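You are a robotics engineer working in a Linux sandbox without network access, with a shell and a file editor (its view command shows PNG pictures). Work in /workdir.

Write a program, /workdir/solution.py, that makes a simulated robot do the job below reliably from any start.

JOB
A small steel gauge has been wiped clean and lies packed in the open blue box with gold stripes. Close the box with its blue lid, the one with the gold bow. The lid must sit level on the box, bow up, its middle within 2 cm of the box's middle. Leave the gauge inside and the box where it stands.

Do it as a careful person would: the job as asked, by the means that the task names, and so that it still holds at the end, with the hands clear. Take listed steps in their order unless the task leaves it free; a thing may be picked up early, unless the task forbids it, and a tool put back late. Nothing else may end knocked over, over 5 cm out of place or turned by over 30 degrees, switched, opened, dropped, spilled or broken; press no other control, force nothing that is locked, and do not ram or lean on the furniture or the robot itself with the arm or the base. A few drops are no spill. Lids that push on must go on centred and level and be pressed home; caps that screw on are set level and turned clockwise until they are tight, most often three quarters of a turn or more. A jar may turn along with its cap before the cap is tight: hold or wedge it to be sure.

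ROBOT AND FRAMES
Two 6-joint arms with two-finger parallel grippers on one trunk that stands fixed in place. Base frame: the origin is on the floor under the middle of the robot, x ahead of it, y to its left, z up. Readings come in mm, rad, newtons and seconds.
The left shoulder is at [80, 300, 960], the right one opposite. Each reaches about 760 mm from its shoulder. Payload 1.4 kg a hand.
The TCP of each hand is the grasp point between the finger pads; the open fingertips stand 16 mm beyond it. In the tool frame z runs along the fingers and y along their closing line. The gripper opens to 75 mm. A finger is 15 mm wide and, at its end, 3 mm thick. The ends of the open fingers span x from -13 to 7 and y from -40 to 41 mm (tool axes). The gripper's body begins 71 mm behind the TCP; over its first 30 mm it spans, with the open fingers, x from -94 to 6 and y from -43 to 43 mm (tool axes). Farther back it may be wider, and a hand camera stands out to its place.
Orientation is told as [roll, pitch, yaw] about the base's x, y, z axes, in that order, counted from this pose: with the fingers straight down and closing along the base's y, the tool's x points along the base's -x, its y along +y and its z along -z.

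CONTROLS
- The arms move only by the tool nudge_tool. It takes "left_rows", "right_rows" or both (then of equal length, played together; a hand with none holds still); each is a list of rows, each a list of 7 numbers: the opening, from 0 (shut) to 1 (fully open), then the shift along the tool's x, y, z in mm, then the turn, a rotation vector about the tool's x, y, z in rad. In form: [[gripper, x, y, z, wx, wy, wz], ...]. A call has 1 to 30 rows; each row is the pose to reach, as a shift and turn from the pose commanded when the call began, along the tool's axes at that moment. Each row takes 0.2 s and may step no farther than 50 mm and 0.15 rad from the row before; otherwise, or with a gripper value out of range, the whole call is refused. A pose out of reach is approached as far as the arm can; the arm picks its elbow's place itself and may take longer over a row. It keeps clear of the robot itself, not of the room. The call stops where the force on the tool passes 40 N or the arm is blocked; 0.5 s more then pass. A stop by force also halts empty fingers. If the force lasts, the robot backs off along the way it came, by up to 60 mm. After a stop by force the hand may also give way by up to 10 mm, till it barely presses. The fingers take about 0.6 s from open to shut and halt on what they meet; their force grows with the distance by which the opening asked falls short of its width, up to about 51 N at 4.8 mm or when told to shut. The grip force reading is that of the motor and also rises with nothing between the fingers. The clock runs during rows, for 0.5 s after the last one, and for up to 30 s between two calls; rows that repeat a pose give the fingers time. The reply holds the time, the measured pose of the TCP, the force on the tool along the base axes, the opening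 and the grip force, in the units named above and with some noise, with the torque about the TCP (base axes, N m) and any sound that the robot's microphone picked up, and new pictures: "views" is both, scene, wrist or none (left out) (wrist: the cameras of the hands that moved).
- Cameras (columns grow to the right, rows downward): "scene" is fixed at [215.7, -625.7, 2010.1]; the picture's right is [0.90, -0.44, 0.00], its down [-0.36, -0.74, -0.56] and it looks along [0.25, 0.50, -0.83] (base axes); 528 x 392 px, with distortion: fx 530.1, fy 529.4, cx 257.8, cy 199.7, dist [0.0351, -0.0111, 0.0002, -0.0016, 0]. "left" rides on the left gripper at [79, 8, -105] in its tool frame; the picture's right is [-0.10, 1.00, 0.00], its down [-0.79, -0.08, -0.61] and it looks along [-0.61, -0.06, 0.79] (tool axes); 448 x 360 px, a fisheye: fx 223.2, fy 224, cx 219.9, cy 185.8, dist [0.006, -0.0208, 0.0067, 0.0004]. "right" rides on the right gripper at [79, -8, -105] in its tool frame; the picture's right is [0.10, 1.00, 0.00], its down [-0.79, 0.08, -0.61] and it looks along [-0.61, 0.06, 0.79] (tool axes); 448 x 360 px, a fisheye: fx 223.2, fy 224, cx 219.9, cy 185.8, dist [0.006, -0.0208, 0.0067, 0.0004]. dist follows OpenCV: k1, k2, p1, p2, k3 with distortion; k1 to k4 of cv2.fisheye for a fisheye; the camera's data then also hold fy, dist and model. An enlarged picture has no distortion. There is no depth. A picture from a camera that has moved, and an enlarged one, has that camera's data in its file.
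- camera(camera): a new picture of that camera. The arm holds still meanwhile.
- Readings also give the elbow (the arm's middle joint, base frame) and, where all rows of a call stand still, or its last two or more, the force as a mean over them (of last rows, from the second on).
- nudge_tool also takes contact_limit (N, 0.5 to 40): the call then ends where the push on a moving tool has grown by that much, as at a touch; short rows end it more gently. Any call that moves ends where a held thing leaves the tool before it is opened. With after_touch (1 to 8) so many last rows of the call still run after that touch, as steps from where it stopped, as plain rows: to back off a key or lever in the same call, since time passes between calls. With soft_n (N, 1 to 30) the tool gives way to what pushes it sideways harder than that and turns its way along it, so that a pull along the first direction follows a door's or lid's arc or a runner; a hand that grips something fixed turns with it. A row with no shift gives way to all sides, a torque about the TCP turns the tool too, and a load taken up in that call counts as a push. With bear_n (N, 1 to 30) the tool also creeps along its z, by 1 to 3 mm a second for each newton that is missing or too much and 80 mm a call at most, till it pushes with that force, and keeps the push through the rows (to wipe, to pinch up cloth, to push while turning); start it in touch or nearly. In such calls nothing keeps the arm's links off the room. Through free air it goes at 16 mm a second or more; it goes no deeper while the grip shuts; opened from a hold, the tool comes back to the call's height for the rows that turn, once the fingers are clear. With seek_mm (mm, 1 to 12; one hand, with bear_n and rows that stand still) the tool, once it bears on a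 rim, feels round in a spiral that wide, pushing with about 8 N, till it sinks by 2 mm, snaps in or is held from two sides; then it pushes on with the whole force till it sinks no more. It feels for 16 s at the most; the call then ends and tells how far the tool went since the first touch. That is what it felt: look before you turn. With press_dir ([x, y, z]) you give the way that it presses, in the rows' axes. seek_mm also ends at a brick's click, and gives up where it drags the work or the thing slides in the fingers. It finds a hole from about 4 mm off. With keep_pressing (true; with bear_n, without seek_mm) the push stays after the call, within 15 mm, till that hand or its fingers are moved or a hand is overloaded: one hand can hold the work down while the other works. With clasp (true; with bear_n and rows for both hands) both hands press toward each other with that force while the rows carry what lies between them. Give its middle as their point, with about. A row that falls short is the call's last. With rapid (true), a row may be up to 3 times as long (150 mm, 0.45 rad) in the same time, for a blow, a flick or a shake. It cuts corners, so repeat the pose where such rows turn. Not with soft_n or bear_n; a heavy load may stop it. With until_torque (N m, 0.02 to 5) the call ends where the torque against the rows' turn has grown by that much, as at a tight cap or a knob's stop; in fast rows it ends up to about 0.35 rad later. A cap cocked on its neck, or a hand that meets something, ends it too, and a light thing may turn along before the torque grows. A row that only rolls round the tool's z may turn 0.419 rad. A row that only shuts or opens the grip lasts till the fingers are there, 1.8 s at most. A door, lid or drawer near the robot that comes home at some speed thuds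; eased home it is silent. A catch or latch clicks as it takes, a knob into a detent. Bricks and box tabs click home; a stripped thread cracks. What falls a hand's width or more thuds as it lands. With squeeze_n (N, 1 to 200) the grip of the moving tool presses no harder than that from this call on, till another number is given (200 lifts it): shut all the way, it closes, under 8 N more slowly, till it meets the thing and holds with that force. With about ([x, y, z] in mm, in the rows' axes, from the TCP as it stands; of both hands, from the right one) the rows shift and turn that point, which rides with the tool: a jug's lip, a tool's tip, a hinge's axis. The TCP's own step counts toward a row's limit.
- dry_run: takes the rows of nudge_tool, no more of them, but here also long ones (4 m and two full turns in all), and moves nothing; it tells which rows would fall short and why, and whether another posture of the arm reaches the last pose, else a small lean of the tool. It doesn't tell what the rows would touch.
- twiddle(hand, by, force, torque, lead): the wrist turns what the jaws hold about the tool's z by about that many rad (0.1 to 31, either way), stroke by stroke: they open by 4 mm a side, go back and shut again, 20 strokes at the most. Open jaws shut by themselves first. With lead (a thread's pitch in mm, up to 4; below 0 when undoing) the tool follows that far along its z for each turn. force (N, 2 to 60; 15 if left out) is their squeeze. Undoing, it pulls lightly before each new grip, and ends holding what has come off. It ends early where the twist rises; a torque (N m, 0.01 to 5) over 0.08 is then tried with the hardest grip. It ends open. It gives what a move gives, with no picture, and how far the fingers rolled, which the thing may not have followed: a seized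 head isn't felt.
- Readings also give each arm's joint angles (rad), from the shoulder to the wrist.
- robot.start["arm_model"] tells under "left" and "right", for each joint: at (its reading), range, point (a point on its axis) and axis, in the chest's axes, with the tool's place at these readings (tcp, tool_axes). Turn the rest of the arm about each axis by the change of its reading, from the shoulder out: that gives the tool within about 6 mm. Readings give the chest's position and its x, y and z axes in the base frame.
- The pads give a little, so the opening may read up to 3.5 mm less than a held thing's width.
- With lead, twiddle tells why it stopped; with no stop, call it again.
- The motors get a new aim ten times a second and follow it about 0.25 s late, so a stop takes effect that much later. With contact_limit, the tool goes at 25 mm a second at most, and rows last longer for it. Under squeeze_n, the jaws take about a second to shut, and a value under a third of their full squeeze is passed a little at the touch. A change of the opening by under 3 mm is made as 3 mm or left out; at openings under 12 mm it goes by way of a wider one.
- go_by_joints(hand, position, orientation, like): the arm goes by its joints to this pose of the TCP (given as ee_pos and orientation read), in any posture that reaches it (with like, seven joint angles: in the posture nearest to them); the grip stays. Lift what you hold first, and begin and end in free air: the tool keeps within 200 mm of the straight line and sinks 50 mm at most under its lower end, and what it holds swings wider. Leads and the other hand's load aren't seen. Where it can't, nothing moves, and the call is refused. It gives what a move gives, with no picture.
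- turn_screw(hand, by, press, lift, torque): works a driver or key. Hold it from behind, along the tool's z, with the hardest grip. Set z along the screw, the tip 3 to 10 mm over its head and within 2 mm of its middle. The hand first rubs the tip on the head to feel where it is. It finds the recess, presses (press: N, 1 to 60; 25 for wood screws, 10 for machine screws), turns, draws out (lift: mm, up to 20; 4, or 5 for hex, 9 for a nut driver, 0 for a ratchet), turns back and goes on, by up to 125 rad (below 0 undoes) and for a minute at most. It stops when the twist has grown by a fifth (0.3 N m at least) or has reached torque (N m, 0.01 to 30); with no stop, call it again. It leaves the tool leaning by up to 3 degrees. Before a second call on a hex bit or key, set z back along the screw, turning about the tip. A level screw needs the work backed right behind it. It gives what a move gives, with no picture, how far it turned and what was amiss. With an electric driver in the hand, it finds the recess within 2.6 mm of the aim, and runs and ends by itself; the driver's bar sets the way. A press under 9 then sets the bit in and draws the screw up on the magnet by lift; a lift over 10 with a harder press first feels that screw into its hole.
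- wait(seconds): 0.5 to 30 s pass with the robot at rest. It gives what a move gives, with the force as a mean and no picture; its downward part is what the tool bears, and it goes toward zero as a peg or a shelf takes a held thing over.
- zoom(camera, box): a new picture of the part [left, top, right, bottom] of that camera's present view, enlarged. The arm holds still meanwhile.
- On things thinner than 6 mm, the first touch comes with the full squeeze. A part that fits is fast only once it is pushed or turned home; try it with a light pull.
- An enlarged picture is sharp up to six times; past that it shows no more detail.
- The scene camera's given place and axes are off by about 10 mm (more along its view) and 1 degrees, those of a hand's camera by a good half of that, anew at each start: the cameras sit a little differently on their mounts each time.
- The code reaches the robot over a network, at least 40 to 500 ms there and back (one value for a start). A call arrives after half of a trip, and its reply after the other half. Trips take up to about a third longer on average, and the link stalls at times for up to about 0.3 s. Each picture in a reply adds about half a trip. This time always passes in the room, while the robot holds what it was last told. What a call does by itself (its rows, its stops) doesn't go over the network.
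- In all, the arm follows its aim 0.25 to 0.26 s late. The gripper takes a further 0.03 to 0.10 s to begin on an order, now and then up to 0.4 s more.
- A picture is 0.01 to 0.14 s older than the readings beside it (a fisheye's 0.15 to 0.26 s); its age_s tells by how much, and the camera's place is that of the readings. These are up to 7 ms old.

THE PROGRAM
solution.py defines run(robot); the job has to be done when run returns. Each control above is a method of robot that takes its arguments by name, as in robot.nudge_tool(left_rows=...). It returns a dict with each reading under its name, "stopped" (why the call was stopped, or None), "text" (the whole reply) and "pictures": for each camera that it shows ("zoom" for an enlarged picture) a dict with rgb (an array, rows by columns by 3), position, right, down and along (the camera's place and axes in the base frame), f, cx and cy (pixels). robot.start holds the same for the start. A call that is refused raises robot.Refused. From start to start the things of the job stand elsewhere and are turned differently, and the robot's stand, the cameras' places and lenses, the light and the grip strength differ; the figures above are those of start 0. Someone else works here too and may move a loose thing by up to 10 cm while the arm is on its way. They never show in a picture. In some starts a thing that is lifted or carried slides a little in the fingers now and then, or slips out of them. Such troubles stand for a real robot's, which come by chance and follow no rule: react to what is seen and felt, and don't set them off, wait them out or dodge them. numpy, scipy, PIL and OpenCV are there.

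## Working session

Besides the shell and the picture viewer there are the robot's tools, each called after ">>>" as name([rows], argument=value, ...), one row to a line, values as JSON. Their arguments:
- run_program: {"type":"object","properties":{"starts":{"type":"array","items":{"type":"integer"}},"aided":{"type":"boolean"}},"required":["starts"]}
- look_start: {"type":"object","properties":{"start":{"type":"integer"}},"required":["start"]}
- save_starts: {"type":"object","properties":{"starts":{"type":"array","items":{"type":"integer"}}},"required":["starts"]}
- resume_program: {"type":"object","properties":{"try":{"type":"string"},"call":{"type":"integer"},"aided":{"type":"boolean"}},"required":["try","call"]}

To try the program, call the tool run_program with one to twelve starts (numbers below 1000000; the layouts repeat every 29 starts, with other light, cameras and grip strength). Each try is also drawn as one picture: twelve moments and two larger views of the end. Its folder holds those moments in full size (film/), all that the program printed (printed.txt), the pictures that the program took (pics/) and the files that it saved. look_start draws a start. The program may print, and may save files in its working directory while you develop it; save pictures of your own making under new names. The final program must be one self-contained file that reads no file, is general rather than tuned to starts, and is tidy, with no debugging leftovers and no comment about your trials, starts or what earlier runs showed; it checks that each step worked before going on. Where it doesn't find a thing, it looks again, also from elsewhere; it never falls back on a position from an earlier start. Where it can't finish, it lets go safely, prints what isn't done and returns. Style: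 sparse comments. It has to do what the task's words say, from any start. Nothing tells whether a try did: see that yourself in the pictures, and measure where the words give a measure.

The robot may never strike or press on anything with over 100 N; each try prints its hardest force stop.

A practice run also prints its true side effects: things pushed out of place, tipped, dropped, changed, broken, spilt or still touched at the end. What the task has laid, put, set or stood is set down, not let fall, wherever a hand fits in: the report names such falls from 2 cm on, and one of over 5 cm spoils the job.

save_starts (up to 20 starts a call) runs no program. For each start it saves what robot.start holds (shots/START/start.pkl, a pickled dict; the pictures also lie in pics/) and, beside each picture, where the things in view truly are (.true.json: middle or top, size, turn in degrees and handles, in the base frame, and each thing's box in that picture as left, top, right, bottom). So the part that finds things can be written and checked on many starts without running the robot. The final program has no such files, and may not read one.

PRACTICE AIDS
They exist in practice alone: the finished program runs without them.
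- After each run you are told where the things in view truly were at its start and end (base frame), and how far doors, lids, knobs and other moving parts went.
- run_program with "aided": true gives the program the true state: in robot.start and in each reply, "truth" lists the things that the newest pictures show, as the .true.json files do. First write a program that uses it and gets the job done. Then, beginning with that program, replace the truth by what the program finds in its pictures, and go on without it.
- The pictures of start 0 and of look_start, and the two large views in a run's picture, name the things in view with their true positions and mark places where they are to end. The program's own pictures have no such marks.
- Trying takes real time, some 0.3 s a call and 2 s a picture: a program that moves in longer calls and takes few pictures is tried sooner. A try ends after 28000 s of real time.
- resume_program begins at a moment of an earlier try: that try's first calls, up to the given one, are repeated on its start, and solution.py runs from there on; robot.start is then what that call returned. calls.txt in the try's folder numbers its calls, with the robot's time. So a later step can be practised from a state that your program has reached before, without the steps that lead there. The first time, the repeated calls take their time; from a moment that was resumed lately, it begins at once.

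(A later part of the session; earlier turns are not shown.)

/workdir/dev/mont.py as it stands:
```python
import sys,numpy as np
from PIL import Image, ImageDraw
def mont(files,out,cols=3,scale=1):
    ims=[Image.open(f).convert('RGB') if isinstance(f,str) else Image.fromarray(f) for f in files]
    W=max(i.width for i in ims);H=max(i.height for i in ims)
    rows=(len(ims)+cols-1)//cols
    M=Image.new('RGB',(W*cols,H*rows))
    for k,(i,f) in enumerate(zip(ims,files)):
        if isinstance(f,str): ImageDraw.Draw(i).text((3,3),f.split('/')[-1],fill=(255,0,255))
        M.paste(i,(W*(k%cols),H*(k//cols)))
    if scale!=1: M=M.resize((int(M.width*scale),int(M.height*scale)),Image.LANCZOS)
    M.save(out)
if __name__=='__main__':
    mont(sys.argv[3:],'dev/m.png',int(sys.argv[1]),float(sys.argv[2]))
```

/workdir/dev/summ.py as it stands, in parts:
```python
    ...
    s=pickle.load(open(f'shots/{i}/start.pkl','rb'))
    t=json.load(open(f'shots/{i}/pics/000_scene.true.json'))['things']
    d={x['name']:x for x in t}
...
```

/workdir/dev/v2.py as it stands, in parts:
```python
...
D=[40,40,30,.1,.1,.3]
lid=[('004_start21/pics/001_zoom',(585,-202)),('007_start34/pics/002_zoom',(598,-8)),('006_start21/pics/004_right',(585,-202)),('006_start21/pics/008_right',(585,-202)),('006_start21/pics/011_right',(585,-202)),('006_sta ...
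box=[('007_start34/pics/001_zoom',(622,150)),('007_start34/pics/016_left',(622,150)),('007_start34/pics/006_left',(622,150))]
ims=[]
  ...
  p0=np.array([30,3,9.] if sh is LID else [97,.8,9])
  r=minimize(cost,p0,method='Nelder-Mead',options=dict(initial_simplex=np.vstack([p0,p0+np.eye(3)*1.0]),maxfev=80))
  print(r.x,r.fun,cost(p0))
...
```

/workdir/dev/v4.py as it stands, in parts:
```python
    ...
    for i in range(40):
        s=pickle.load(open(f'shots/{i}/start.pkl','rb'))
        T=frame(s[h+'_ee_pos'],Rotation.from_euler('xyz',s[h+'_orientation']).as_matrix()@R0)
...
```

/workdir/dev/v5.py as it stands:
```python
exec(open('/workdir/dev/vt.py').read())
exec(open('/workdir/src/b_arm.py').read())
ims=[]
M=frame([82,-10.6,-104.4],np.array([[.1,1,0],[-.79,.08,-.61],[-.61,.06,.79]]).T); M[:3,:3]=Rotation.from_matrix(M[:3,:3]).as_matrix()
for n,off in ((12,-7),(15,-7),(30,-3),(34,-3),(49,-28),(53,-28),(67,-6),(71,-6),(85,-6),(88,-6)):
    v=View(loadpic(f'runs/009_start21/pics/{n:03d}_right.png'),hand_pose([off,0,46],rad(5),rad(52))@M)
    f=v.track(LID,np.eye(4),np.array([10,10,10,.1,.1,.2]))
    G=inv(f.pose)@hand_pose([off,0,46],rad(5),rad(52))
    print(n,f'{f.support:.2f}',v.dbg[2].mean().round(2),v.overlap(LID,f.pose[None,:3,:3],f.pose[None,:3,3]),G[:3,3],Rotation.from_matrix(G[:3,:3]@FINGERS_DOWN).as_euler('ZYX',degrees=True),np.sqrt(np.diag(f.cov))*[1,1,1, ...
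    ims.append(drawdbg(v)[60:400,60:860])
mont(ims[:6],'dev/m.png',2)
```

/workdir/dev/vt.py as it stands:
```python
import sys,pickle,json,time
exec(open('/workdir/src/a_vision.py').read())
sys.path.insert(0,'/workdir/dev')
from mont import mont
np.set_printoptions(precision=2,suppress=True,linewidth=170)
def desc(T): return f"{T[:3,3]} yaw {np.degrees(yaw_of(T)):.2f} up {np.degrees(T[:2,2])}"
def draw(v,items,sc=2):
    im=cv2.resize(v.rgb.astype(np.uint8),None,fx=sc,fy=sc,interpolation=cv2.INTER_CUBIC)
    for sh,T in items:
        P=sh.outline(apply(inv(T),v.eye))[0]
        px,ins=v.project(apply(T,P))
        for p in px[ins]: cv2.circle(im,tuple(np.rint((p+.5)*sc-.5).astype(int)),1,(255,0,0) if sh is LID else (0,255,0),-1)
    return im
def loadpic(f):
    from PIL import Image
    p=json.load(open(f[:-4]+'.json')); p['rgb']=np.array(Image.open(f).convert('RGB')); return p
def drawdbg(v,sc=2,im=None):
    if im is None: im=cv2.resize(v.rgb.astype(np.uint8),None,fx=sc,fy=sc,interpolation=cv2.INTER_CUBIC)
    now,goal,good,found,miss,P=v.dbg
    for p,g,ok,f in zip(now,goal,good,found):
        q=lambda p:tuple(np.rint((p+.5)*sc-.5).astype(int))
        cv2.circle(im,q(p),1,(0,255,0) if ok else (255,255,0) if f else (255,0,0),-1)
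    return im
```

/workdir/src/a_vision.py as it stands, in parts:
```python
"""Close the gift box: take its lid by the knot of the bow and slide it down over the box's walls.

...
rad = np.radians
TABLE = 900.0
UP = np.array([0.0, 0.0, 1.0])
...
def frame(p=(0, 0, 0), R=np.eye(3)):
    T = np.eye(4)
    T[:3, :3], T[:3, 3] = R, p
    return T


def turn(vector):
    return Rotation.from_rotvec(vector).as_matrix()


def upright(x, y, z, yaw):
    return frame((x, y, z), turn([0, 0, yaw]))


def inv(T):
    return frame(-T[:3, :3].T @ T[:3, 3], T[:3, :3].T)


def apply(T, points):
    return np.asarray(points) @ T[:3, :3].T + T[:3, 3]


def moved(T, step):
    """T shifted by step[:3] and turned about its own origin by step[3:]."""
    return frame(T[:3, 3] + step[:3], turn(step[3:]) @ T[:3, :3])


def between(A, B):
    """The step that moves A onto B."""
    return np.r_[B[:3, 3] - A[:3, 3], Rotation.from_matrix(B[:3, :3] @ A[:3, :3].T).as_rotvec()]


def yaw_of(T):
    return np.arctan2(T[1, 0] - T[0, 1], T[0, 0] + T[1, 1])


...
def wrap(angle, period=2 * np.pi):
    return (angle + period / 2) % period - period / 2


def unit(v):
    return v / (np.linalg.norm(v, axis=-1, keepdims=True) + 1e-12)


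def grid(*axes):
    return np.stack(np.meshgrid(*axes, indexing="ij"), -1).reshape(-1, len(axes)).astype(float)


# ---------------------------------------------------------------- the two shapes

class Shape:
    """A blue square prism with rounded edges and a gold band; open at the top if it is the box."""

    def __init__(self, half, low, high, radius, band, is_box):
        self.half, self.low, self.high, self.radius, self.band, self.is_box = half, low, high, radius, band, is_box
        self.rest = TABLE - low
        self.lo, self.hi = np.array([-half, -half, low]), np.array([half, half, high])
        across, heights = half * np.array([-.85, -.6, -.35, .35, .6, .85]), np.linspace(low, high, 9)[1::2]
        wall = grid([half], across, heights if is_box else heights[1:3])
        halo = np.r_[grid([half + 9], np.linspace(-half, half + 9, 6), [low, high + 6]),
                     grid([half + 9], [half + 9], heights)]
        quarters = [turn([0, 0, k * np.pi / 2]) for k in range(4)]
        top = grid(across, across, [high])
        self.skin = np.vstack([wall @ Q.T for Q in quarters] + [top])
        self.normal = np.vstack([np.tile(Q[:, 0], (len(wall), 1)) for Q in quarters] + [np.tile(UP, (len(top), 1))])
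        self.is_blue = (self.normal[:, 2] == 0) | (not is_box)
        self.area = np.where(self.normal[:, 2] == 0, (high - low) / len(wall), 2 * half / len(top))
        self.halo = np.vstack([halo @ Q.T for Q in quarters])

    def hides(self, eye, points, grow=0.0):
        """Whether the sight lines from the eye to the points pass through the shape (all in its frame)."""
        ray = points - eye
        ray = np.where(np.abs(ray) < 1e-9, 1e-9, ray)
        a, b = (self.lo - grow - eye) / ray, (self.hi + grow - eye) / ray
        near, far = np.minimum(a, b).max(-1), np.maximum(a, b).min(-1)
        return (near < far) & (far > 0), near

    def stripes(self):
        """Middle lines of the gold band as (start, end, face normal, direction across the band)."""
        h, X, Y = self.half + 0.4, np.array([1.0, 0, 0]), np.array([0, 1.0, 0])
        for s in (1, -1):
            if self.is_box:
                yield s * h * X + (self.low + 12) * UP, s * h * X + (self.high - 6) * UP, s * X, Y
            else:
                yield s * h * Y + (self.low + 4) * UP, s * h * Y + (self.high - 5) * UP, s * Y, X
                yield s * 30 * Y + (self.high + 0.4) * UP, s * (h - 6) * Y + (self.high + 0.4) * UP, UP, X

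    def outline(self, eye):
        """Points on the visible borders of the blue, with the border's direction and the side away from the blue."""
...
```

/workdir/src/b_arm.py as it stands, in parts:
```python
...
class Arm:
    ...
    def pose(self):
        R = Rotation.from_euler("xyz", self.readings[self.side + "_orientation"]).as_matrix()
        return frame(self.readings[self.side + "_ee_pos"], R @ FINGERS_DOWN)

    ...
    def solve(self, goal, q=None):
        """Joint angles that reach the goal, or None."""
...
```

View /workdir/dev/m.png

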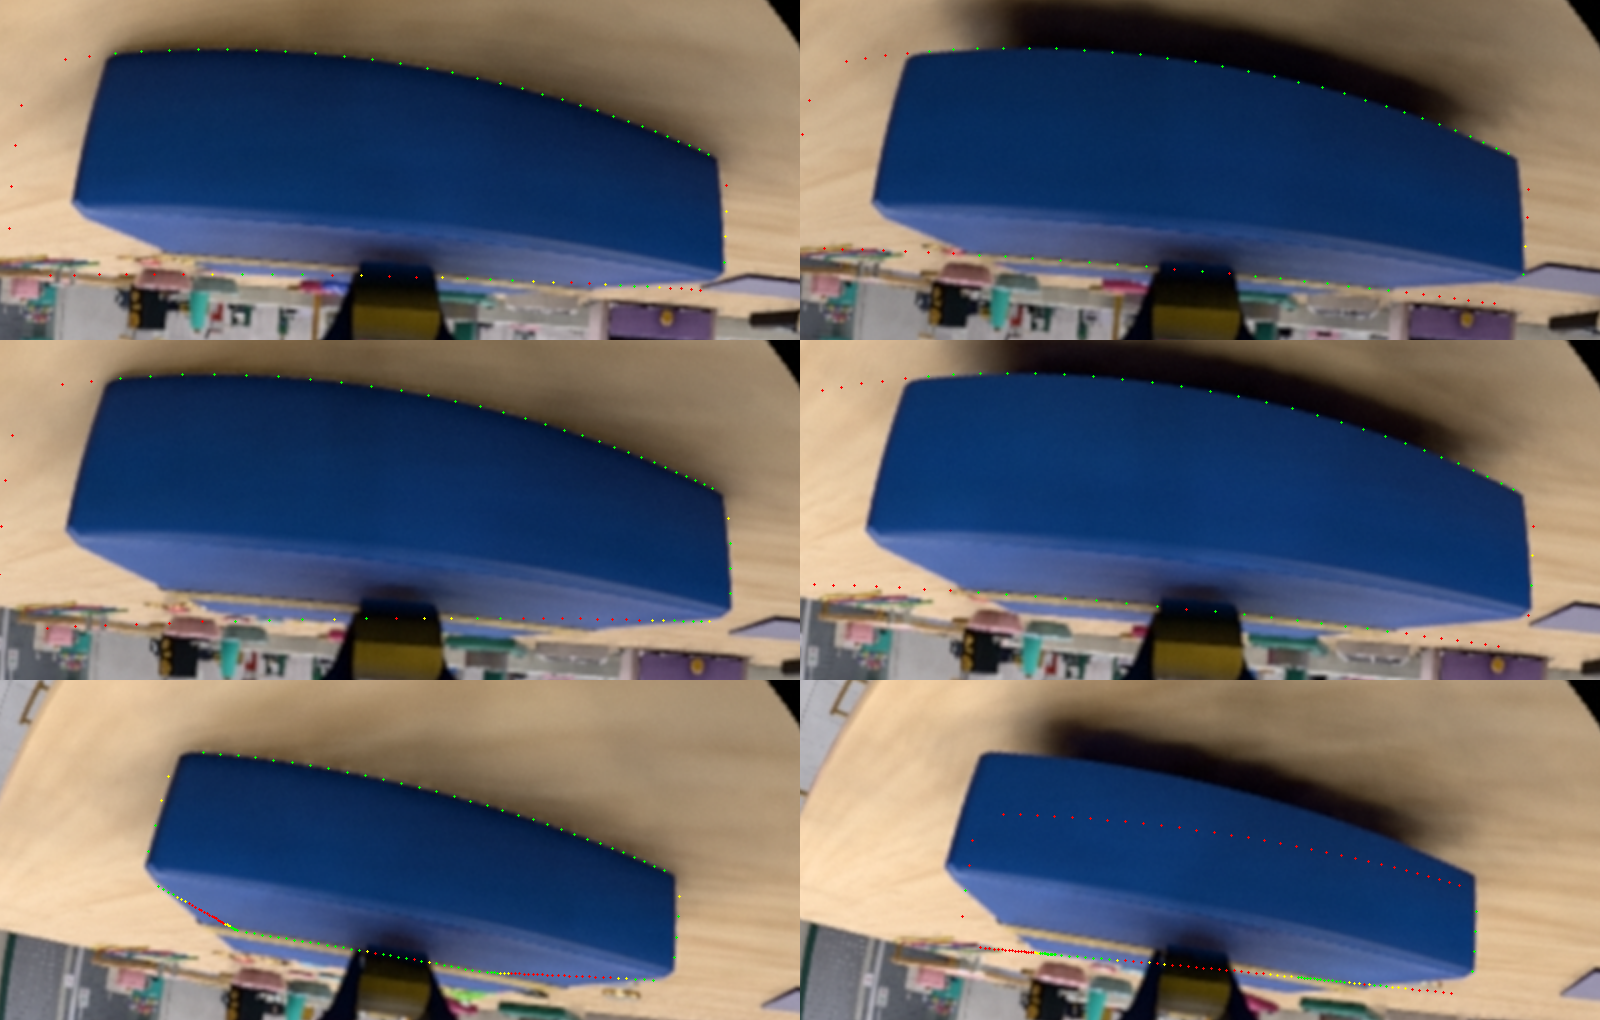

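```bash
cd /workdir; python3 - <<'E'
s=open('src/a_vision.py').read()
head=s[:s.index("# ---------------------------------------------------------------- the two shapes")]
body='''# ---------------------------------------------------------------- the two shapes

class Shape:
    """A blue square prism with a gold band; radii are those of its lower, upright and upper edges."""

    def __init__(self, half, low, high, radii, band, is_box):
        self.half, self.low, self.high, self.radii, self.band, self.is_box = half, low, high, radii, band, is_box
        self.lo, self.hi = np.array([-half, -half, low]), np.array([half, half, high])
        self.middle, self.rest = (self.lo + self.hi) / 2, TABLE - low

    def cast(self, eye, rays, grow=0.0):
        """For rays in the shape's frame: which hit it, after how many ray lengths, and which come in by the top."""
        rays = np.where(np.abs(rays) < 1e-9, 1e-9, rays)
        a, b = (self.lo - grow - eye) / rays, (self.hi + grow - eye) / rays
        first, last = np.minimum(a, b), np.maximum(a, b)
        near = np.maximum(np.maximum(first[..., 0], first[..., 1]), first[..., 2])
        far = np.minimum(np.minimum(last[..., 0], last[..., 1]), last[..., 2])
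        return (near < far) & (far > 0), near, near == b[..., 2]

    def stripes(self):
        """Middle lines of the gold band as (start, end, face normal, direction across the band)."""
        h, X, Y = self.half + 0.4, np.array([1.0, 0, 0]), np.array([0, 1.0, 0])
        for s in (1, -1):
            if self.is_box:
                yield s * h * X + (self.low + 12) * UP, s * h * X + (self.high - 5) * UP, s * X, Y
            else:
                yield s * h * Y + (self.low + 4) * UP, s * h * Y + (self.high - 5) * UP, s * Y, X
                yield s * 30 * Y + (self.high + 0.4) * UP, s * (h - 6) * Y + (self.high + 0.4) * UP, UP, X

    def outline(self, eye, spacing):
        """Points on the visible borders of the blue, this angle apart, with the border's direction and outer side."""
        rows = [np.zeros((0, 9))]

        def add(start, end, outward):
            line = np.linspace(start, end, 20)
            arc = np.r_[0, np.linalg.norm(np.diff(unit(line - eye), axis=0), axis=1).cumsum()]
            at = np.interp(np.linspace(0, arc[-1], int(arc[-1] / spacing) + 2), arc, np.linspace(0, 1, 20))
            rows.append(np.c_[start + at[:, None] * (end - start), np.tile(np.r_[unit(end - start), outward], (len(at), 1))])

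        E, size = np.eye(3), (self.hi - self.lo) / 2
        for k, i, j in ((0, 1, 2), (1, 0, 2), (2, 0, 1)):
            for si, sj in ((1, 1), (1, -1), (-1, 1), (-1, -1)):
                r = self.radii[1 + sj if j == 2 else 1]
                centre = self.middle + si * (size[i] - r) * E[i] + sj * (size[j] - r) * E[j]
                sight = np.array([si * (eye - centre)[i], sj * (eye - centre)[j]])
                swing = np.arccos(min(1, r / np.linalg.norm(sight)))
                bearing, reach = np.arctan2(sight[1], sight[0]), (size[k] - max(self.radii) - 1) * E[k]
                rim = self.is_box and j == 2 and sj == 1
                if rim and sight.min() > r:
                    add(centre - reach + r * UP, centre + reach + r * UP, -si * E[i])
                for angle in wrap(np.array([bearing + swing, bearing - swing])):
                    if 0 <= angle <= np.pi / 2 and not (rim and sight[0] < 0):
                        outward = si * np.cos(angle) * E[i] + sj * np.sin(angle) * E[j]
                        add(centre + r * outward - reach, centre + r * outward + reach, outward)
        for start, end, normal, across in self.stripes():
            if unit(eye - end) @ normal > 0.3:
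                for s in (1, -1):
                    add(start + s * self.band * across, end + s * self.band * across, -s * across)
        rows = np.vstack(rows)
        return rows[:, :3], rows[:, 3:6], rows[:, 6:]


LID = Shape(69.5, 0.0, 32.0, (1.0, 4.0, 4.0), 9.0, False)
BOX = Shape(65.5, -97.0, 0.0, (1.0, 1.2, 1.2), 9.1, True)
Fit = namedtuple("Fit", "pose cov support")


# ---------------------------------------------------------------- pictures

def blueness(rgb):
    """About 0.6 on the blue card, 0 on grey, below 0 on wood, gold and purple."""
    r, g, b = rgb[..., 0], rgb[..., 1], rgb[..., 2]
    return (b - r - (np.maximum(r - g, 0) + np.maximum(g - 0.8 * b, 0)) * 2 * (b > r)) / (b + r + 25)


class View:
    """A picture with its camera. "others" are (shape, pose) pairs that may hide the shape that is looked for."""

    def __init__(self, picture, pose=None):
        self.rgb = picture["rgb"].astype(np.float32)
        self.size = np.array(self.rgb.shape[1::-1])
        axes = Rotation.from_matrix(np.c_[picture["right"], picture["down"], picture["along"]]).as_matrix()
        self.pose = frame(picture["position"], axes) if pose is None else pose
        self.eye = self.pose[:3, 3]
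        self.focal = np.array([picture["f"], picture.get("fy", picture["f"])])
        self.centre = np.array([picture["cx"], picture["cy"]])
        self.fisheye = picture.get("model") == "fisheye"
        self.dist = picture.get("dist", np.zeros(5))
        tint = blueness(cv2.GaussianBlur(self.rgb, (0, 0), 0.8))
        self.blue, self.warm = np.clip((tint - 0.1) / 0.15, 0, 1), np.clip((-tint - 0.08) / 0.08, 0, 1)

    def project(self, points):
        """Pixels of base-frame points, and whether they lie in the picture."""
        x, y, z = np.moveaxis((points - self.eye) @ self.pose[:3, :3], -1, 0)
        k = self.dist
        if self.fisheye:
            r = np.hypot(x, y) + 1e-9
            angle = np.arctan2(r, z)
            s = np.minimum(angle, 1.3) ** 2
            gain = angle * (1 + s * (k[0] + s * (k[1] + s * (k[2] + s * k[3])))) / r
            u, v, ahead = x * gain, y * gain, angle < 1.03
        else:
            ahead = z > 0.5 * np.hypot(x, y)
            x, y = x / np.where(ahead, z, 1e6), y / np.where(ahead, z, 1e6)
            s = x * x + y * y
            gain = 1 + s * (k[0] + s * (k[1] + s * k[4]))
            u = x * gain + 2 * k[2] * x * y + k[3] * (s + 2 * x * x)
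            v = y * gain + 2 * k[3] * x * y + k[2] * (s + 2 * y * y)
        pixels = np.stack([u, v], -1) * self.focal + self.centre
        return pixels, ahead & (pixels > 2).all(-1) & (pixels < self.size - 3).all(-1)

    def pick(self, image, points):
        pixels, inside = self.project(points)
        col, row = np.moveaxis(np.clip(np.rint(pixels), 0, self.size - 1).astype(int), -1, 0)
        return image[row, col] * inside

    def hidden(self, points, others, depth=1.0):
        out = np.zeros(len(points), bool)
        for shape, T in others:
            hit, near, _ = shape.cast(apply(inv(T), self.eye), (points - self.eye) @ T[:3, :3], 1.0)
            out |= hit & (near < depth)
        return out

    def scorer(self, shape, centre, radius, others):
        """A function that tells, for poses within this sphere, how much of the picture the shape explains and covers."""
        distance = np.linalg.norm(centre - self.eye)
        ahead = unit(centre - self.eye)
        side = unit(np.cross(ahead, self.pose[:3, 1]))
        fan = grid(*[np.linspace(-1, 1, 52)] * 2)
        fan = fan[np.linalg.norm(fan, axis=1) < 1] * np.arcsin(min(radius / distance, 0.92))
        rays = turn(fan @ [side, np.cross(ahead, side)]) @ ahead
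        ends = self.eye + distance * rays
        keep = self.project(ends)[1] & ~self.hidden(ends, others)
        behind = self.hidden(ends[keep], others, 9.0)
        blue, warm = self.pick(self.blue, ends[keep]), self.pick(self.warm, ends[keep])
        grey, rays = 1 - blue - warm, rays[keep].astype(np.float32)
        wall = blue * ~behind - 0.8 * warm - 0.4 * grey
        top = 0.6 * grey - warm - blue if shape.is_box else wall

        def score(R, t):
            hit, _, by_top = shape.cast(np.einsum("nji,nj->ni", R, self.eye - t)[:, None], rays @ R)
            return (hit * np.where(by_top, top, wall)).sum(1), (hit & ~behind).sum(1)
        return score

    def borders(self, pixels, normals, span):
        """Along each normal, the offset to the nearest clear step out of the blue, and whether there is one."""
        s = np.arange(-span - 3, span + 3.01, 0.5)
        side = normals[:, ::-1] * [1, -1]
        at = (pixels[:, None, None] + s[:, None, None] * normals[:, None, None]
              + np.array([-1.0, 0, 1])[:, None] * side[:, None, None])
        colours = np.stack([map_coordinates(self.rgb[..., c], [at[..., 1], at[..., 0]], order=1, mode="nearest")
                            for c in range(3)], -1).mean(2)
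        slope = 2 * np.linalg.norm(gaussian_filter1d(colours, 1.4, axis=1, order=1), axis=-1)
        blue = blueness(gaussian_filter1d(colours, 1.0, axis=1))
        inner, outer = np.maximum(blue[:, :-12], blue[:, 2:-10]), np.minimum(blue[:, 12:], blue[:, 10:-2])
        here = slope[:, 6:-6]
        peak = (here >= slope[:, 5:-7]) & (here > slope[:, 7:-5]) & (here > 5) & (inner > 0.05)
        merit = peak * np.sqrt(here) * np.clip(inner - outer + 0.1, 0.05, 0.6) * np.exp(-(s[6:-6] / span) ** 2)
        n, best = np.arange(len(pixels)), merit.argmax(1) + 6
        a, b, c = slope[n, best - 1], slope[n, best], slope[n, best + 1]
        return s[best] + 0.25 * np.clip((a - c) / np.minimum(a - 2 * b + c, -1e-6), -1, 1), merit.max(1) > 0

    def fit(self, shape, guess, doubt, others=(), slack=8.0):
        """Fits the outline from a guess that is off by up to the slack (mm), held near it by the doubt (mm, rad)."""
        T, prior = guess, np.diag(1 / np.square(doubt))
        scale = self.focal[0] / np.linalg.norm(T[:3, 3] - self.eye)
        spans = np.maximum(np.clip(slack * scale, 3, 30) * np.array([1, .8, .6, .4, .25, .15, 0, 0]), 2).round()
        for span in spans:
            points, along, outward = shape.outline(apply(inv(T), self.eye), np.clip(3 * scale, 2, 5) / self.focal[0])
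            X = apply(T, points)
            pixels, inside = self.project(X)
            keep = inside & ~self.hidden(X, others)
            if keep.sum() < 20:
                return Fit(guess, np.diag(np.square(doubt)), 0.0)
            points, X, pixels = points[keep], X[keep], pixels[keep]
            tangent, away = (self.project(X + 0.1 * d[keep] @ T[:3, :3].T)[0] - pixels for d in (along, outward))
            normals = unit(tangent)[:, ::-1] * [1, -1]
            normals *= np.sign((normals * away).sum(1))[:, None]
            offset, found = self.borders(pixels, normals, span)
            goal = pixels + offset[:, None] * normals
            for _ in range(3):
                X = apply(T, points)
                now = self.project(X)[0]
                slide = np.stack([((self.project(X + 0.1 * e)[0] - now) * normals).sum(1) / 0.1 for e in np.eye(3)], 1)
                J, miss = np.c_[slide, np.cross(X - T[:3, 3], slide)], ((goal - now) * normals).sum(1)
                weight = found / (1 + (miss / (0.5 * span)) ** 2) ** 2 / (0.6 * span) ** 2
                information = J.T @ (J * weight[:, None]) + prior
                T = moved(T, np.linalg.solve(information, J.T @ (weight * miss) + prior @ between(T, guess)))
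        good = found & (np.abs(miss) < 1.2)
        self.dbg = (now, goal, good, found, miss, points)
        explained, covered = self.scorer(shape, apply(T, shape.middle), 110, others)(T[None, :3, :3], T[None, :3, 3])
        return Fit(T, np.linalg.inv(information), min(good.sum() / (len(good) + 5), 0.35 + explained[0] / (covered[0] + 5)))

    def settle(self, shape, T, doubt, others=()):
        """Moves the pose until the shape covers the blue area near it."""
        random, score = np.random.default_rng(0), self.scorer(shape, apply(T, shape.middle), 140, others)
        mean, cov = np.zeros(6), np.diag(np.minimum(doubt, [12, 12, 12, .06, .06, .2]) ** 2)
        for _ in range(8):
            steps = random.multivariate_normal(mean, cov, 120)
            explained = score(turn(steps[:, 3:]) @ T[:3, :3], T[:3, 3] + steps[:, :3])[0]
            best = steps[np.argsort(-explained + 2 * np.square(steps / doubt).sum(1))[:16]]
            mean, cov = best.mean(0), 0.3 * cov + 0.7 * (best - mean).T @ (best - mean) / len(best)
        return moved(T, mean)

    def track(self, shape, guess, doubt, others=()):
        """The best fit near the guess."""
        fits = [self.fit(shape, guess, doubt, others, 4.0)]
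        if fits[0].support < 0.8:
            fits.append(self.fit(shape, guess, doubt, others, 12.0))
        if fits[-1].support < 0.7:
            fits.append(self.fit(shape, self.settle(shape, guess, doubt, others), doubt, others))
        return max(fits, key=lambda fit: fit.support)

    def gold_share(self, shape, T):
        """How much of the band's visible middle line is gold."""
        eye = apply(inv(T), self.eye)
        lines = [np.linspace(a, b, 8) for a, b, normal, _ in shape.stripes() if unit(eye - b) @ normal > 0.1]
        return self.pick(self.warm, apply(T, np.vstack(lines))).mean() if lines else 0.3

    def find(self, shape, centre, reach, doubt, others=()):
        """The best fit of the shape standing within the reach (x, y) of the centre, at any turn."""
        spots = grid(*(c + np.arange(-r, r + 1, 16) for c, r in zip(centre[:2], reach)), centre[2:3])
        blue = self.pick(self.blue, spots[:, None] + grid([-50, 0, 50], [-50, 0, 50], shape.middle[2:])).sum(1)
        spots, starts = spots[blue >= 1], []
        yaws = turn(np.arange(5)[:, None] * np.pi / 10 * UP)
        tiles = np.floor(spots[:, :2] / 80)
        for tile in np.unique(tiles, axis=0):
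            t = np.repeat(spots[(tiles == tile).all(1)], len(yaws), 0)
            R, middle = np.tile(yaws, (len(t) // len(yaws), 1, 1)), t.mean(0) + shape.middle
            explained = self.scorer(shape, middle, 150, others)(R, t)[0]
            starts.append((explained.max(), frame(t[explained.argmax()], R[explained.argmax()])))
        best, tried = Fit(frame(centre), np.eye(6), 0.0), []
        for explained, T in sorted(starts, key=lambda start: -start[0]):
            if explained < 10 or len(tried) == 4 or best.support > 0.75:
                break
            if all(np.linalg.norm(T[:3, 3] - p) > 40 for p in tried):
                tried.append(T[:3, 3])
                T = self.fit(shape, self.settle(shape, T, doubt, others), doubt, others).pose
                T = max((T, T @ upright(0, 0, 0, np.pi / 2)), key=lambda P: self.gold_share(shape, P))
                best = max(best, self.fit(shape, T, doubt, others, 5.0), key=lambda fit: fit.support)
        return best
'''
open('src/a_vision.py','w').write(head+body)
s=open('dev/vt.py').read().replace("v.eye))[0]","v.eye),4/v.focal[0])[0]"); open('dev/vt.py','w').write(s)
E
cat > dev/v6.py <<'E'
exec(open('/workdir/dev/vt.py').read())
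exec(open('/workdir/src/b_arm.py').read())
from scipy.optimize import minimize
def rms(v,sh,T):
    f=v.fit(sh,T,np.array([50,50,50,.2,.2,.2]),slack=2)
    now,goal,good,found,miss,P=v.dbg
    return f,np.mean(np.minimum(np.where(found,miss,1)**2,1))
D=np.array([40,40,30,.1,.1,.3])
lid=[('004_start21/pics/001_zoom',(585,-202)),('007_start34/pics/002_zoom',(598,-8)),('006_start21/pics/004_right',(585,-202)),('006_start21/pics/008_right',(585,-202)),('006_start21/pics/011_right',(585,-202)),('006_start21/pics/014_right',(585,-202)),('009_start21/pics/012_right',(585,-202)),('009_start21/pics/049_right',(585,-202)),('007_start34/pics/021_left',(598,-8)),('007_start34/pics/024_left',(598,-8))]
box=[('007_start34/pics/001_zoom',(622,150)),('007_start34/pics/016_left',(622,150)),('007_start34/pics/006_left',(622,150))]
ims=[]
for S,sh in ((lid,LID),(box,BOX)):
  items=[]
  for n,c in S:
    v=View(loadpic('runs/'+n+'.png')); t0=time.time(); f=v.find(sh,np.array([*c,sh.rest]),(32,32),D)
    print(n,desc(f.pose),f'{f.support:.2f} {time.time()-t0:.1f}s')
    if f.support>.6: items.append((v,f.pose))
  def mk(p): return Shape(69.5,0,p[0],abs(p[1:4]),p[4],False) if sh is LID else Shape(65.5,-p[0],0,abs(p[1:4]),p[4],True)
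  def cost(p): return sum(rms(v,mk(p),T)[1] for v,T in items)
  p0=np.array([32,1,4,4,9.] if sh is LID else [97,1,1.2,1.2,9.1])
  r=minimize(cost,p0,method='Nelder-Mead',options=dict(initial_simplex=np.vstack([p0,p0+np.diag([-1,1,1,-1,.3])]),maxfev=120))
  print(r.x,r.fun,cost(p0))
  for v,T in items:
    f,c=rms(v,mk(r.x),T); print(desc(f.pose),round(c**.5,2),round(f.support,2))
E
python3 dev/v6.py
```

```text
004_start21/pics/001_zoom [ 572.15 -205.69  902.15] yaw 154.99 up [ 0.61 -0.6 ] 0.85 0.4s
007_start34/pics/002_zoom [607.86   3.03 889.71] yaw 0.66 up [-2.29  1.11] 0.59 0.4s
006_start21/pics/004_right [ 588.56 -205.89  901.68] yaw 156.12 up [0.73 1.97] 0.90 0.3s
006_start21/pics/008_right [ 588.14 -204.27  901.7 ] yaw 156.29 up [0.58 2.02] 0.90 0.3s
006_start21/pics/011_right [ 587.81 -204.03  901.53] yaw 156.17 up [0.56 2.13] 0.85 0.3s
006_start21/pics/014_right [ 588.25 -201.73  901.36] yaw 156.37 up [0.45 1.97] 0.80 0.3s
009_start21/pics/012_right [ 588.94 -203.05  901.77] yaw 150.76 up [0.51 2.22] 0.80 0.3s
009_start21/pics/049_right [ 584.27 -199.83  897.45] yaw 136.74 up [ 4.5 -1.9] 0.77 0.3s
007_start34/pics/021_left [593.97 -28.62 928.83] yaw -0.19 up [-4.65  3.34] 0.83 0.3s
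007_start34/pics/024_left [575.7  -13.07 931.95] yaw 13.82 up [ 1.13 -8.68] 0.52 0.3s
[30.26  0.19  5.4   3.16  9.25] 1.2553886482299743 1.736533938006166
[ 574.92 -203.81  905.67] yaw 155.18 up [ 0.4  -0.37] 0.31 0.89
[ 587.94 -205.55  903.3 ] yaw 156.10 up [0.48 2.1 ] 0.34 0.91
[ 587.5  -203.94  903.33] yaw 156.26 up [0.36 2.13] 0.33 0.9
[ 587.12 -203.69  903.03] yaw 156.21 up [0.39 2.14] 0.37 0.85
[ 587.33 -201.23  902.89] yaw 156.29 up [0.29 2.08] 0.44 0.82
[ 587.43 -201.32  903.47] yaw 150.70 up [0.5 2.3] 0.43 0.85
[ 583.51 -199.29  898.83] yaw 136.54 up [ 4.26 -1.55] 0.52 0.77
[592.96 -28.55 930.24] yaw -0.19 up [-4.89  3.35] 0.38 0.85
007_start34/pics/001_zoom [626.19 144.28 989.87] yaw 0.53 up [-1.43 -0.  ] 0.65 0.2s
007_start34/pics/016_left [ 619.24  136.9  1029.12] yaw -0.69 up [-5.96  1.4 ] 0.92 0.2s
007_start34/pics/006_left [ 626.35  135.2  1041.38] yaw -1.35 up [-6.08  1.35] 0.78 0.3s
[96.62  1.78  2.03  1.51  9.16] 0.5170679816133575 0.5500401929076312
[624.85 142.45 991.46] yaw 0.59 up [-1.4  0.1] 0.42 0.64
[ 618.74  136.92 1029.08] yaw -0.76 up [-5.88  1.41] 0.31 0.93
[ 625.29  135.61 1041.39] yaw -1.43 up [-5.89  1.36] 0.5 0.78
```

```bash
cd /workdir; sed -i 's/^LID = .*/LID = Shape(69.5, 0.0, 30.2, (0.3, 5.2, 3.1), 9.2, False)/; s/^BOX = .*/BOX = Shape(65.5, -97.0, 0.0, (1.2, 1.8, 1.4), 9.15, True)/; s/if unit(eye - end) @ normal > 0.3:/if unit(eye - end) @ normal > (0.06 if normal[2] else 0.3):/' src/a_vision.py
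cat > dev/v1.py <<'E'
exec(open('/workdir/dev/vt.py').read())
for i in range(40):
    s=pickle.load(open(f'shots/{i}/start.pkl','rb'))
    d={x['name']:x for x in json.load(open(f'shots/{i}/pics/000_scene.true.json'))['things']}
    v=View(s['pictures']['scene']); t0=time.time(); out=''; others=[]
    for sh,n,o in ((LID,'box lid',0),(BOX,'gift box',90)):
        f=v.find(sh,np.array([620,0,sh.rest]),(250,450),np.array([30,30,15,.02,.02,.3]),others)
        if f.support>.6: others=[(sh,f.pose)]
        out+=f" | {(f.pose[:3,3]-[*d[n]['centre'][:2],sh.rest]).round()} {np.degrees(wrap(yaw_of(f.pose)-rad(d[n]['yaw']-o),np.pi)):.1f} s={f.support:.2f}"
    print(i,out,f'{time.time()-t0:.1f}s')
E
python3 dev/v1.py;  python3 dev/v5.py | cut -c1-75
```

```text
0  | [ 22.  -3. -20.] 0.4 s=0.81 | [ 22.  -1. -24.] -0.4 s=0.72 1.1s
1  | [26. -3.  9.] -0.7 s=0.91 | [25. -2.  6.] -0.4 s=0.84 1.2s
2  | [  5. -14.   4.] -0.1 s=0.44 | [  6. -10.  -5.] -0.0 s=0.73 1.4s
3  | [-9. 11.  4.] -1.1 s=0.87 | [-129.  103.   23.] 22.3 s=0.04 1.0s
4  | [ -1. -20. -11.] -0.6 s=0.82 | [  6. -16. -19.] -1.2 s=0.75 1.0s
5  | [ 6. 29.  6.] 0.5 s=0.78 | [ 8. 38. -3.] 0.5 s=0.69 1.0s
6  | [ -7. -13.  19.] 1.1 s=0.78 | [-11.  -8.   9.] 0.8 s=0.74 1.5s
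7  | [28.  0.  7.] -0.8 s=0.92 | [31.  2.  4.] -0.6 s=0.76 1.2s
8  | [  4.  -2. -24.] -0.0 s=0.81 | [  3.  -1. -26.] 0.3 s=0.72 1.0s
9  | [-2. -3. -4.] -0.2 s=0.45 | [-0. -0. -9.] -0.2 s=0.85 1.5s
10  | [ 92. 221. -10.] 68.5 s=0.40 | [ 12. -15.  16.] -0.8 s=0.88 1.5s
11  | [-13. -21.  -6.] 1.3 s=0.80 | [-13. -22. -16.] 1.0 s=0.57 1.2s
12  | [-3. 12. -7.] 0.0 s=0.77 | [-2. 11. -2.] 0.2 s=0.74 1.6s
13  | [2. 4. 9.] -0.1 s=0.89 | [ -56. -150.    0.] 0.0 s=0.00 1.0s
14  | [14. 24.  9.] -0.2 s=0.85 | [14. 23. 10.] -0.4 s=0.81 1.0s
15  | [ 4.  7. -3.] -0.6 s=0.84 | [  93. -200.    0.] 0.0 s=0.00 0.7s
16  | [ -9.  25. -16.] -1.9 s=0.89 | [ -5.  24. -19.] -1.2 s=0.70 1.0s
17  | [ 5. 11.  8.] 0.3 s=0.85 | [ 5. 10.  7.] 0.1 s=0.81 0.8s
18  | [21.  7. 15.] 0.6 s=0.80 | [18.  6. 14.] 0.5 s=0.80 1.0s
19  | [ 70. 354. -15.] 79.0 s=0.37 | [ 4. 22.  0.] 0.0 s=0.81 1.1s
20  | [  3.  -4. -22.] 0.5 s=0.77 | [  8. -12. -34.] 0.3 s=0.62 0.9s
21  | [-11.  -2.   6.] -0.8 s=0.85 | [-8. -3.  8.] -0.3 s=0.44 1.1s
22  | [2. 7. 5.] 0.3 s=0.82 | [0. 7. 5.] 0.6 s=0.78 0.8s
23  | [ 5.  1. 11.] 0.9 s=0.61 | [3. 1. 8.] 0.7 s=0.65 0.8s
24  | [ 3. 30. -1.] 0.3 s=0.78 | [ 3. 34. -4.] 0.2 s=0.72 1.0s
25  | [ 4. 16.  4.] 0.1 s=0.90 | [ 3. 15.  8.] -0.0 s=0.83 1.3s
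26  | [-31.   2. -17.] -1.1 s=0.86 | [ -60. -184.    0.] 0.0 s=0.00 1.4s
27  | [ -9. -18. -15.] -1.3 s=0.83 | [ -3. -17. -19.] -0.9 s=0.66 1.7s
28  | [ -5. -19.   6.] -0.6 s=0.70 | [ -3. -15.   2.] -0.2 s=0.67 3.0s
29  | [ 3. -8. -0.] -0.6 s=0.89 | [  -4. -150.    0.] 0.0 s=0.00 0.8s
30  | [ 11.  -7. -13.] -0.2 s=0.83 | [  9.  -6. -17.] 0.1 s=0.65 1.2s
31  | [ 29. -29.   6.] 0.4 s=0.84 | [ 23. -25.  -7.] 0.8 s=0.66 1.1s
32  | [ 3. -9. -4.] 0.2 s=0.88 | [-0. -5. -8.] 0.2 s=0.75 0.9s
33  | [ -3.  13. -12.] 0.4 s=0.63 | [ -3.  16. -15.] -0.1 s=0.60 1.4s
34  | [  3. -10.   2.] 1.5 s=0.84 | [ 4. -4. -8.] 0.5 s=0.65 1.1s
35  | [-21.  -7.  15.] 0.6 s=0.57 | [-20.   0.   6.] 0.3 s=0.75 1.2s
36  | [ -4.  -7. -10.] -0.2 s=0.88 | [  2.  -9. -15.] -0.2 s=0.38 1.4s
37  | [17.  9. 15.] -1.4 s=0.92 | [  9.  25. -18.] -2.3 s=0.52 0.9s
38  | [-5. -3. -7.] 0.4 s=0.91 | [-11.  -3.  -7.] 0.6 s=0.83 1.3s
39  | [ -6. -10.  25.] -1.0 s=0.76 | [ -3. -11.  21.] -0.5 s=0.60 1.4sTraceback (most recent call last):
  File "/workdir/dev/v5.py", line 9, in <module>
    print(n,f'{f.support:.2f}',v.dbg[2].mean().round(2),v.overlap(LID,f.pose[None,:3,:3],f.pose[None,:3,3]),G[:3,3],Rotation.from_matrix(G[:3,:3]@FINGERS_DOWN).as_euler('ZYX',degrees=True),np.sqrt(np.diag(f.cov))*[1,1,1,57,57,57])
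                                                        ^^^^^^^^^
AttributeError: 'View' object has no attribute 'overlap'
```

```bash
cd /workdir; cat > dev/v7.py <<'E'
exec(open('/workdir/dev/vt.py').read())
ims=[]
for i in (3,13,15,26,29,21,36,37,11,6):
    s=pickle.load(open(f'shots/{i}/start.pkl','rb'))
    d={x['name']:x for x in json.load(open(f'shots/{i}/pics/000_scene.true.json'))['things']}
    v=View(s['pictures']['scene']); l,t,r,b=d['gift box']['box']; c=((l+r)//2,min((t+b)//2,392-75))
    cut=lambda a:a[c[1]-75:c[1]+75,max(0,c[0]-75):c[0]+75]
    tint=blueness(v.rgb)
    ims.append(np.vstack([cut(v.rgb),cut(np.dstack([v.warm,0*v.warm,v.blue]))*255]).astype(np.uint8))
    print(i,np.percentile(tint[tint<-.05],[25,50,75]))
mont(ims,'dev/m.png',10)
E
python3 dev/v7.py
```

```text
3 [-0.16 -0.15 -0.12]
13 [-0.15 -0.14 -0.12]
15 [-0.15 -0.14 -0.1 ]
26 [-0.17 -0.15 -0.14]
29 [-0.14 -0.12 -0.09]
21 [-0.19 -0.17 -0.13]
36 [-0.14 -0.13 -0.09]
37 [-0.18 -0.17 -0.15]
11 [-0.21 -0.2  -0.13]
6 [-0.13 -0.09 -0.07]
```

View /workdir/dev/m.png

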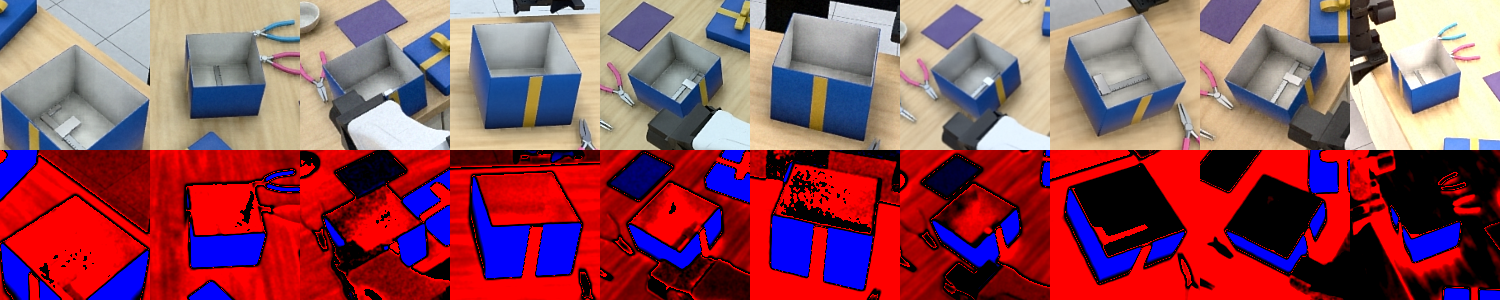

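```bash
cd /workdir; python3 - <<'E'
s=open('src/a_vision.py').read()
s=s.replace('''    """About 0.6 on the blue card, 0 on grey, below 0 on wood, gold and purple."""
    r, g, b = rgb[..., 0], rgb[..., 1], rgb[..., 2]
    return (b - r - (np.maximum(r - g, 0) + np.maximum(g - 0.8 * b, 0)) * 2 * (b > r)) / (b + r + 25)
''','''    """About 0.6 on the blue card, 0 on grey, purple and teal, below 0 on wood and gold."""
    r, g, b = rgb[..., 0], rgb[..., 1], rgb[..., 2]
    off_hue = 2 * (np.maximum(r - g, 0) + np.maximum(g - 0.8 * b, 0))
    return (b - r - np.clip(off_hue, 0, np.maximum(b - r, 0))) / (b + r + 25)
''')
open('src/a_vision.py','w').write(s)
E
python3 dev/v1.py | awk '{print}' | sed 's/  */ /g' | awk -F'|' '{split($2,a,"s="); split($3,b,"s="); if (a[2]+0<0.7 || b[2]+0<0.7) print}'; sed -i 's/,v.overlap(LID,f.pose\[None,:3,:3\],f.pose\[None,:3,3\])//' dev/v5.py; python3 dev/v5.py
```

```text
2 | [ 5. -15. 4.] 0.0 s=0.44 | [ 6. -10. -5.] -0.0 s=0.73 2.2s
5 | [ 6. 29. 6.] 0.5 s=0.79 | [ 8. 38. -2.] 0.5 s=0.69 1.8s
9 | [ 7. 305. -29.] 88.5 s=0.47 | [-0. -0. -9.] -0.2 s=0.85 1.6s
10 | [ 92. 221. -10.] 68.5 s=0.40 | [ 11. -16. 16.] -0.8 s=0.90 1.6s
11 | [-13. -20. -6.] 1.3 s=0.80 | [-14. -22. -16.] 1.0 s=0.57 1.2s
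15 | [ 4. 7. -3.] -0.6 s=0.84 | [ 6. 5. -5.] -0.3 s=0.45 1.3s
19 | [ 72. 359. -20.] -10.8 s=0.36 | [ 4. 22. 1.] -0.0 s=0.81 1.1s
20 | [ 3. -4. -22.] 0.6 s=0.77 | [ 8. -12. -34.] 0.3 s=0.62 0.9s
23 | [ 5. 1. 10.] 0.9 s=0.62 | [3. 1. 8.] 0.7 s=0.65 1.0s
27 | [ -9. -18. -15.] -1.2 s=0.83 | [ -3. -17. -19.] -0.9 s=0.66 1.2s
28 | [ -4. -19. 6.] -0.6 s=0.71 | [ -3. -15. 2.] -0.2 s=0.68 2.1s
29 | [ 3. -8. -1.] -0.6 s=0.90 | [ 6. -8. -4.] -0.7 s=0.69 1.7s
30 | [ 11. -7. -13.] -0.2 s=0.83 | [ 9. -6. -16.] 0.1 s=0.66 1.3s
31 | [ 29. -29. 6.] 0.4 s=0.84 | [ 23. -25. -7.] 0.7 s=0.66 1.3s
33 | [ -3. 13. -12.] 0.4 s=0.67 | [ -3. 15. -15.] -0.2 s=0.79 1.8s
35 | [-21. -7. 15.] 0.7 s=0.58 | [-20. 0. 6.] 0.3 s=0.75 1.4s
37 | [17. 9. 15.] -1.4 s=0.92 | [-123. -290. 36.] -1.5 s=0.69 1.5s
39 | [ -6. -10. 25.] -1.0 s=0.76 | [ -2. -11. 21.] -0.5 s=0.60 1.2s
12 0.86 0.88 [-6.58 -1.04 44.53] [  5.08 -52.32   0.97] [0.19 0.16 0.09 0.1  0.12 0.26]
15 0.84 0.86 [-6.39 -1.06 44.52] [  5.13 -52.22   1.03] [0.2  0.17 0.09 0.1  0.12 0.28]
30 0.84 0.87 [-3.49 -0.67 44.49] [  5.86 -51.24   0.4 ] [0.19 0.16 0.09 0.1  0.13 0.24]
34 0.85 0.87 [-3.28 -0.71 44.51] [  5.97 -51.25   0.53] [0.19 0.17 0.09 0.1  0.13 0.26]
49 0.86 0.88 [-27.83  -4.18  45.87] [ 11.08 -49.03  -6.41] [0.28 0.21 0.1  0.12 0.15 0.32]
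53 0.84 0.86 [-27.47  -4.27  45.91] [ 11.36 -49.05  -6.26] [0.29 0.23 0.11 0.12 0.16 0.35]
67 0.84 0.86 [-2.05 -0.38 45.18] [  6.42 -52.03   0.48] [0.18 0.16 0.09 0.1  0.12 0.23]
71 0.84 0.86 [-1.81 -0.45 45.24] [  6.55 -52.08   0.55] [0.19 0.17 0.09 0.1  0.13 0.24]
85 0.86 0.88 [-6.56 -1.13 47.38] [  6.03 -52.     0.86] [0.2  0.17 0.1  0.11 0.12 0.25]
88 0.87 0.89 [-6.2  -1.19 47.28] [  6.24 -51.94   0.84] [0.22 0.18 0.09 0.11 0.13 0.26]
```

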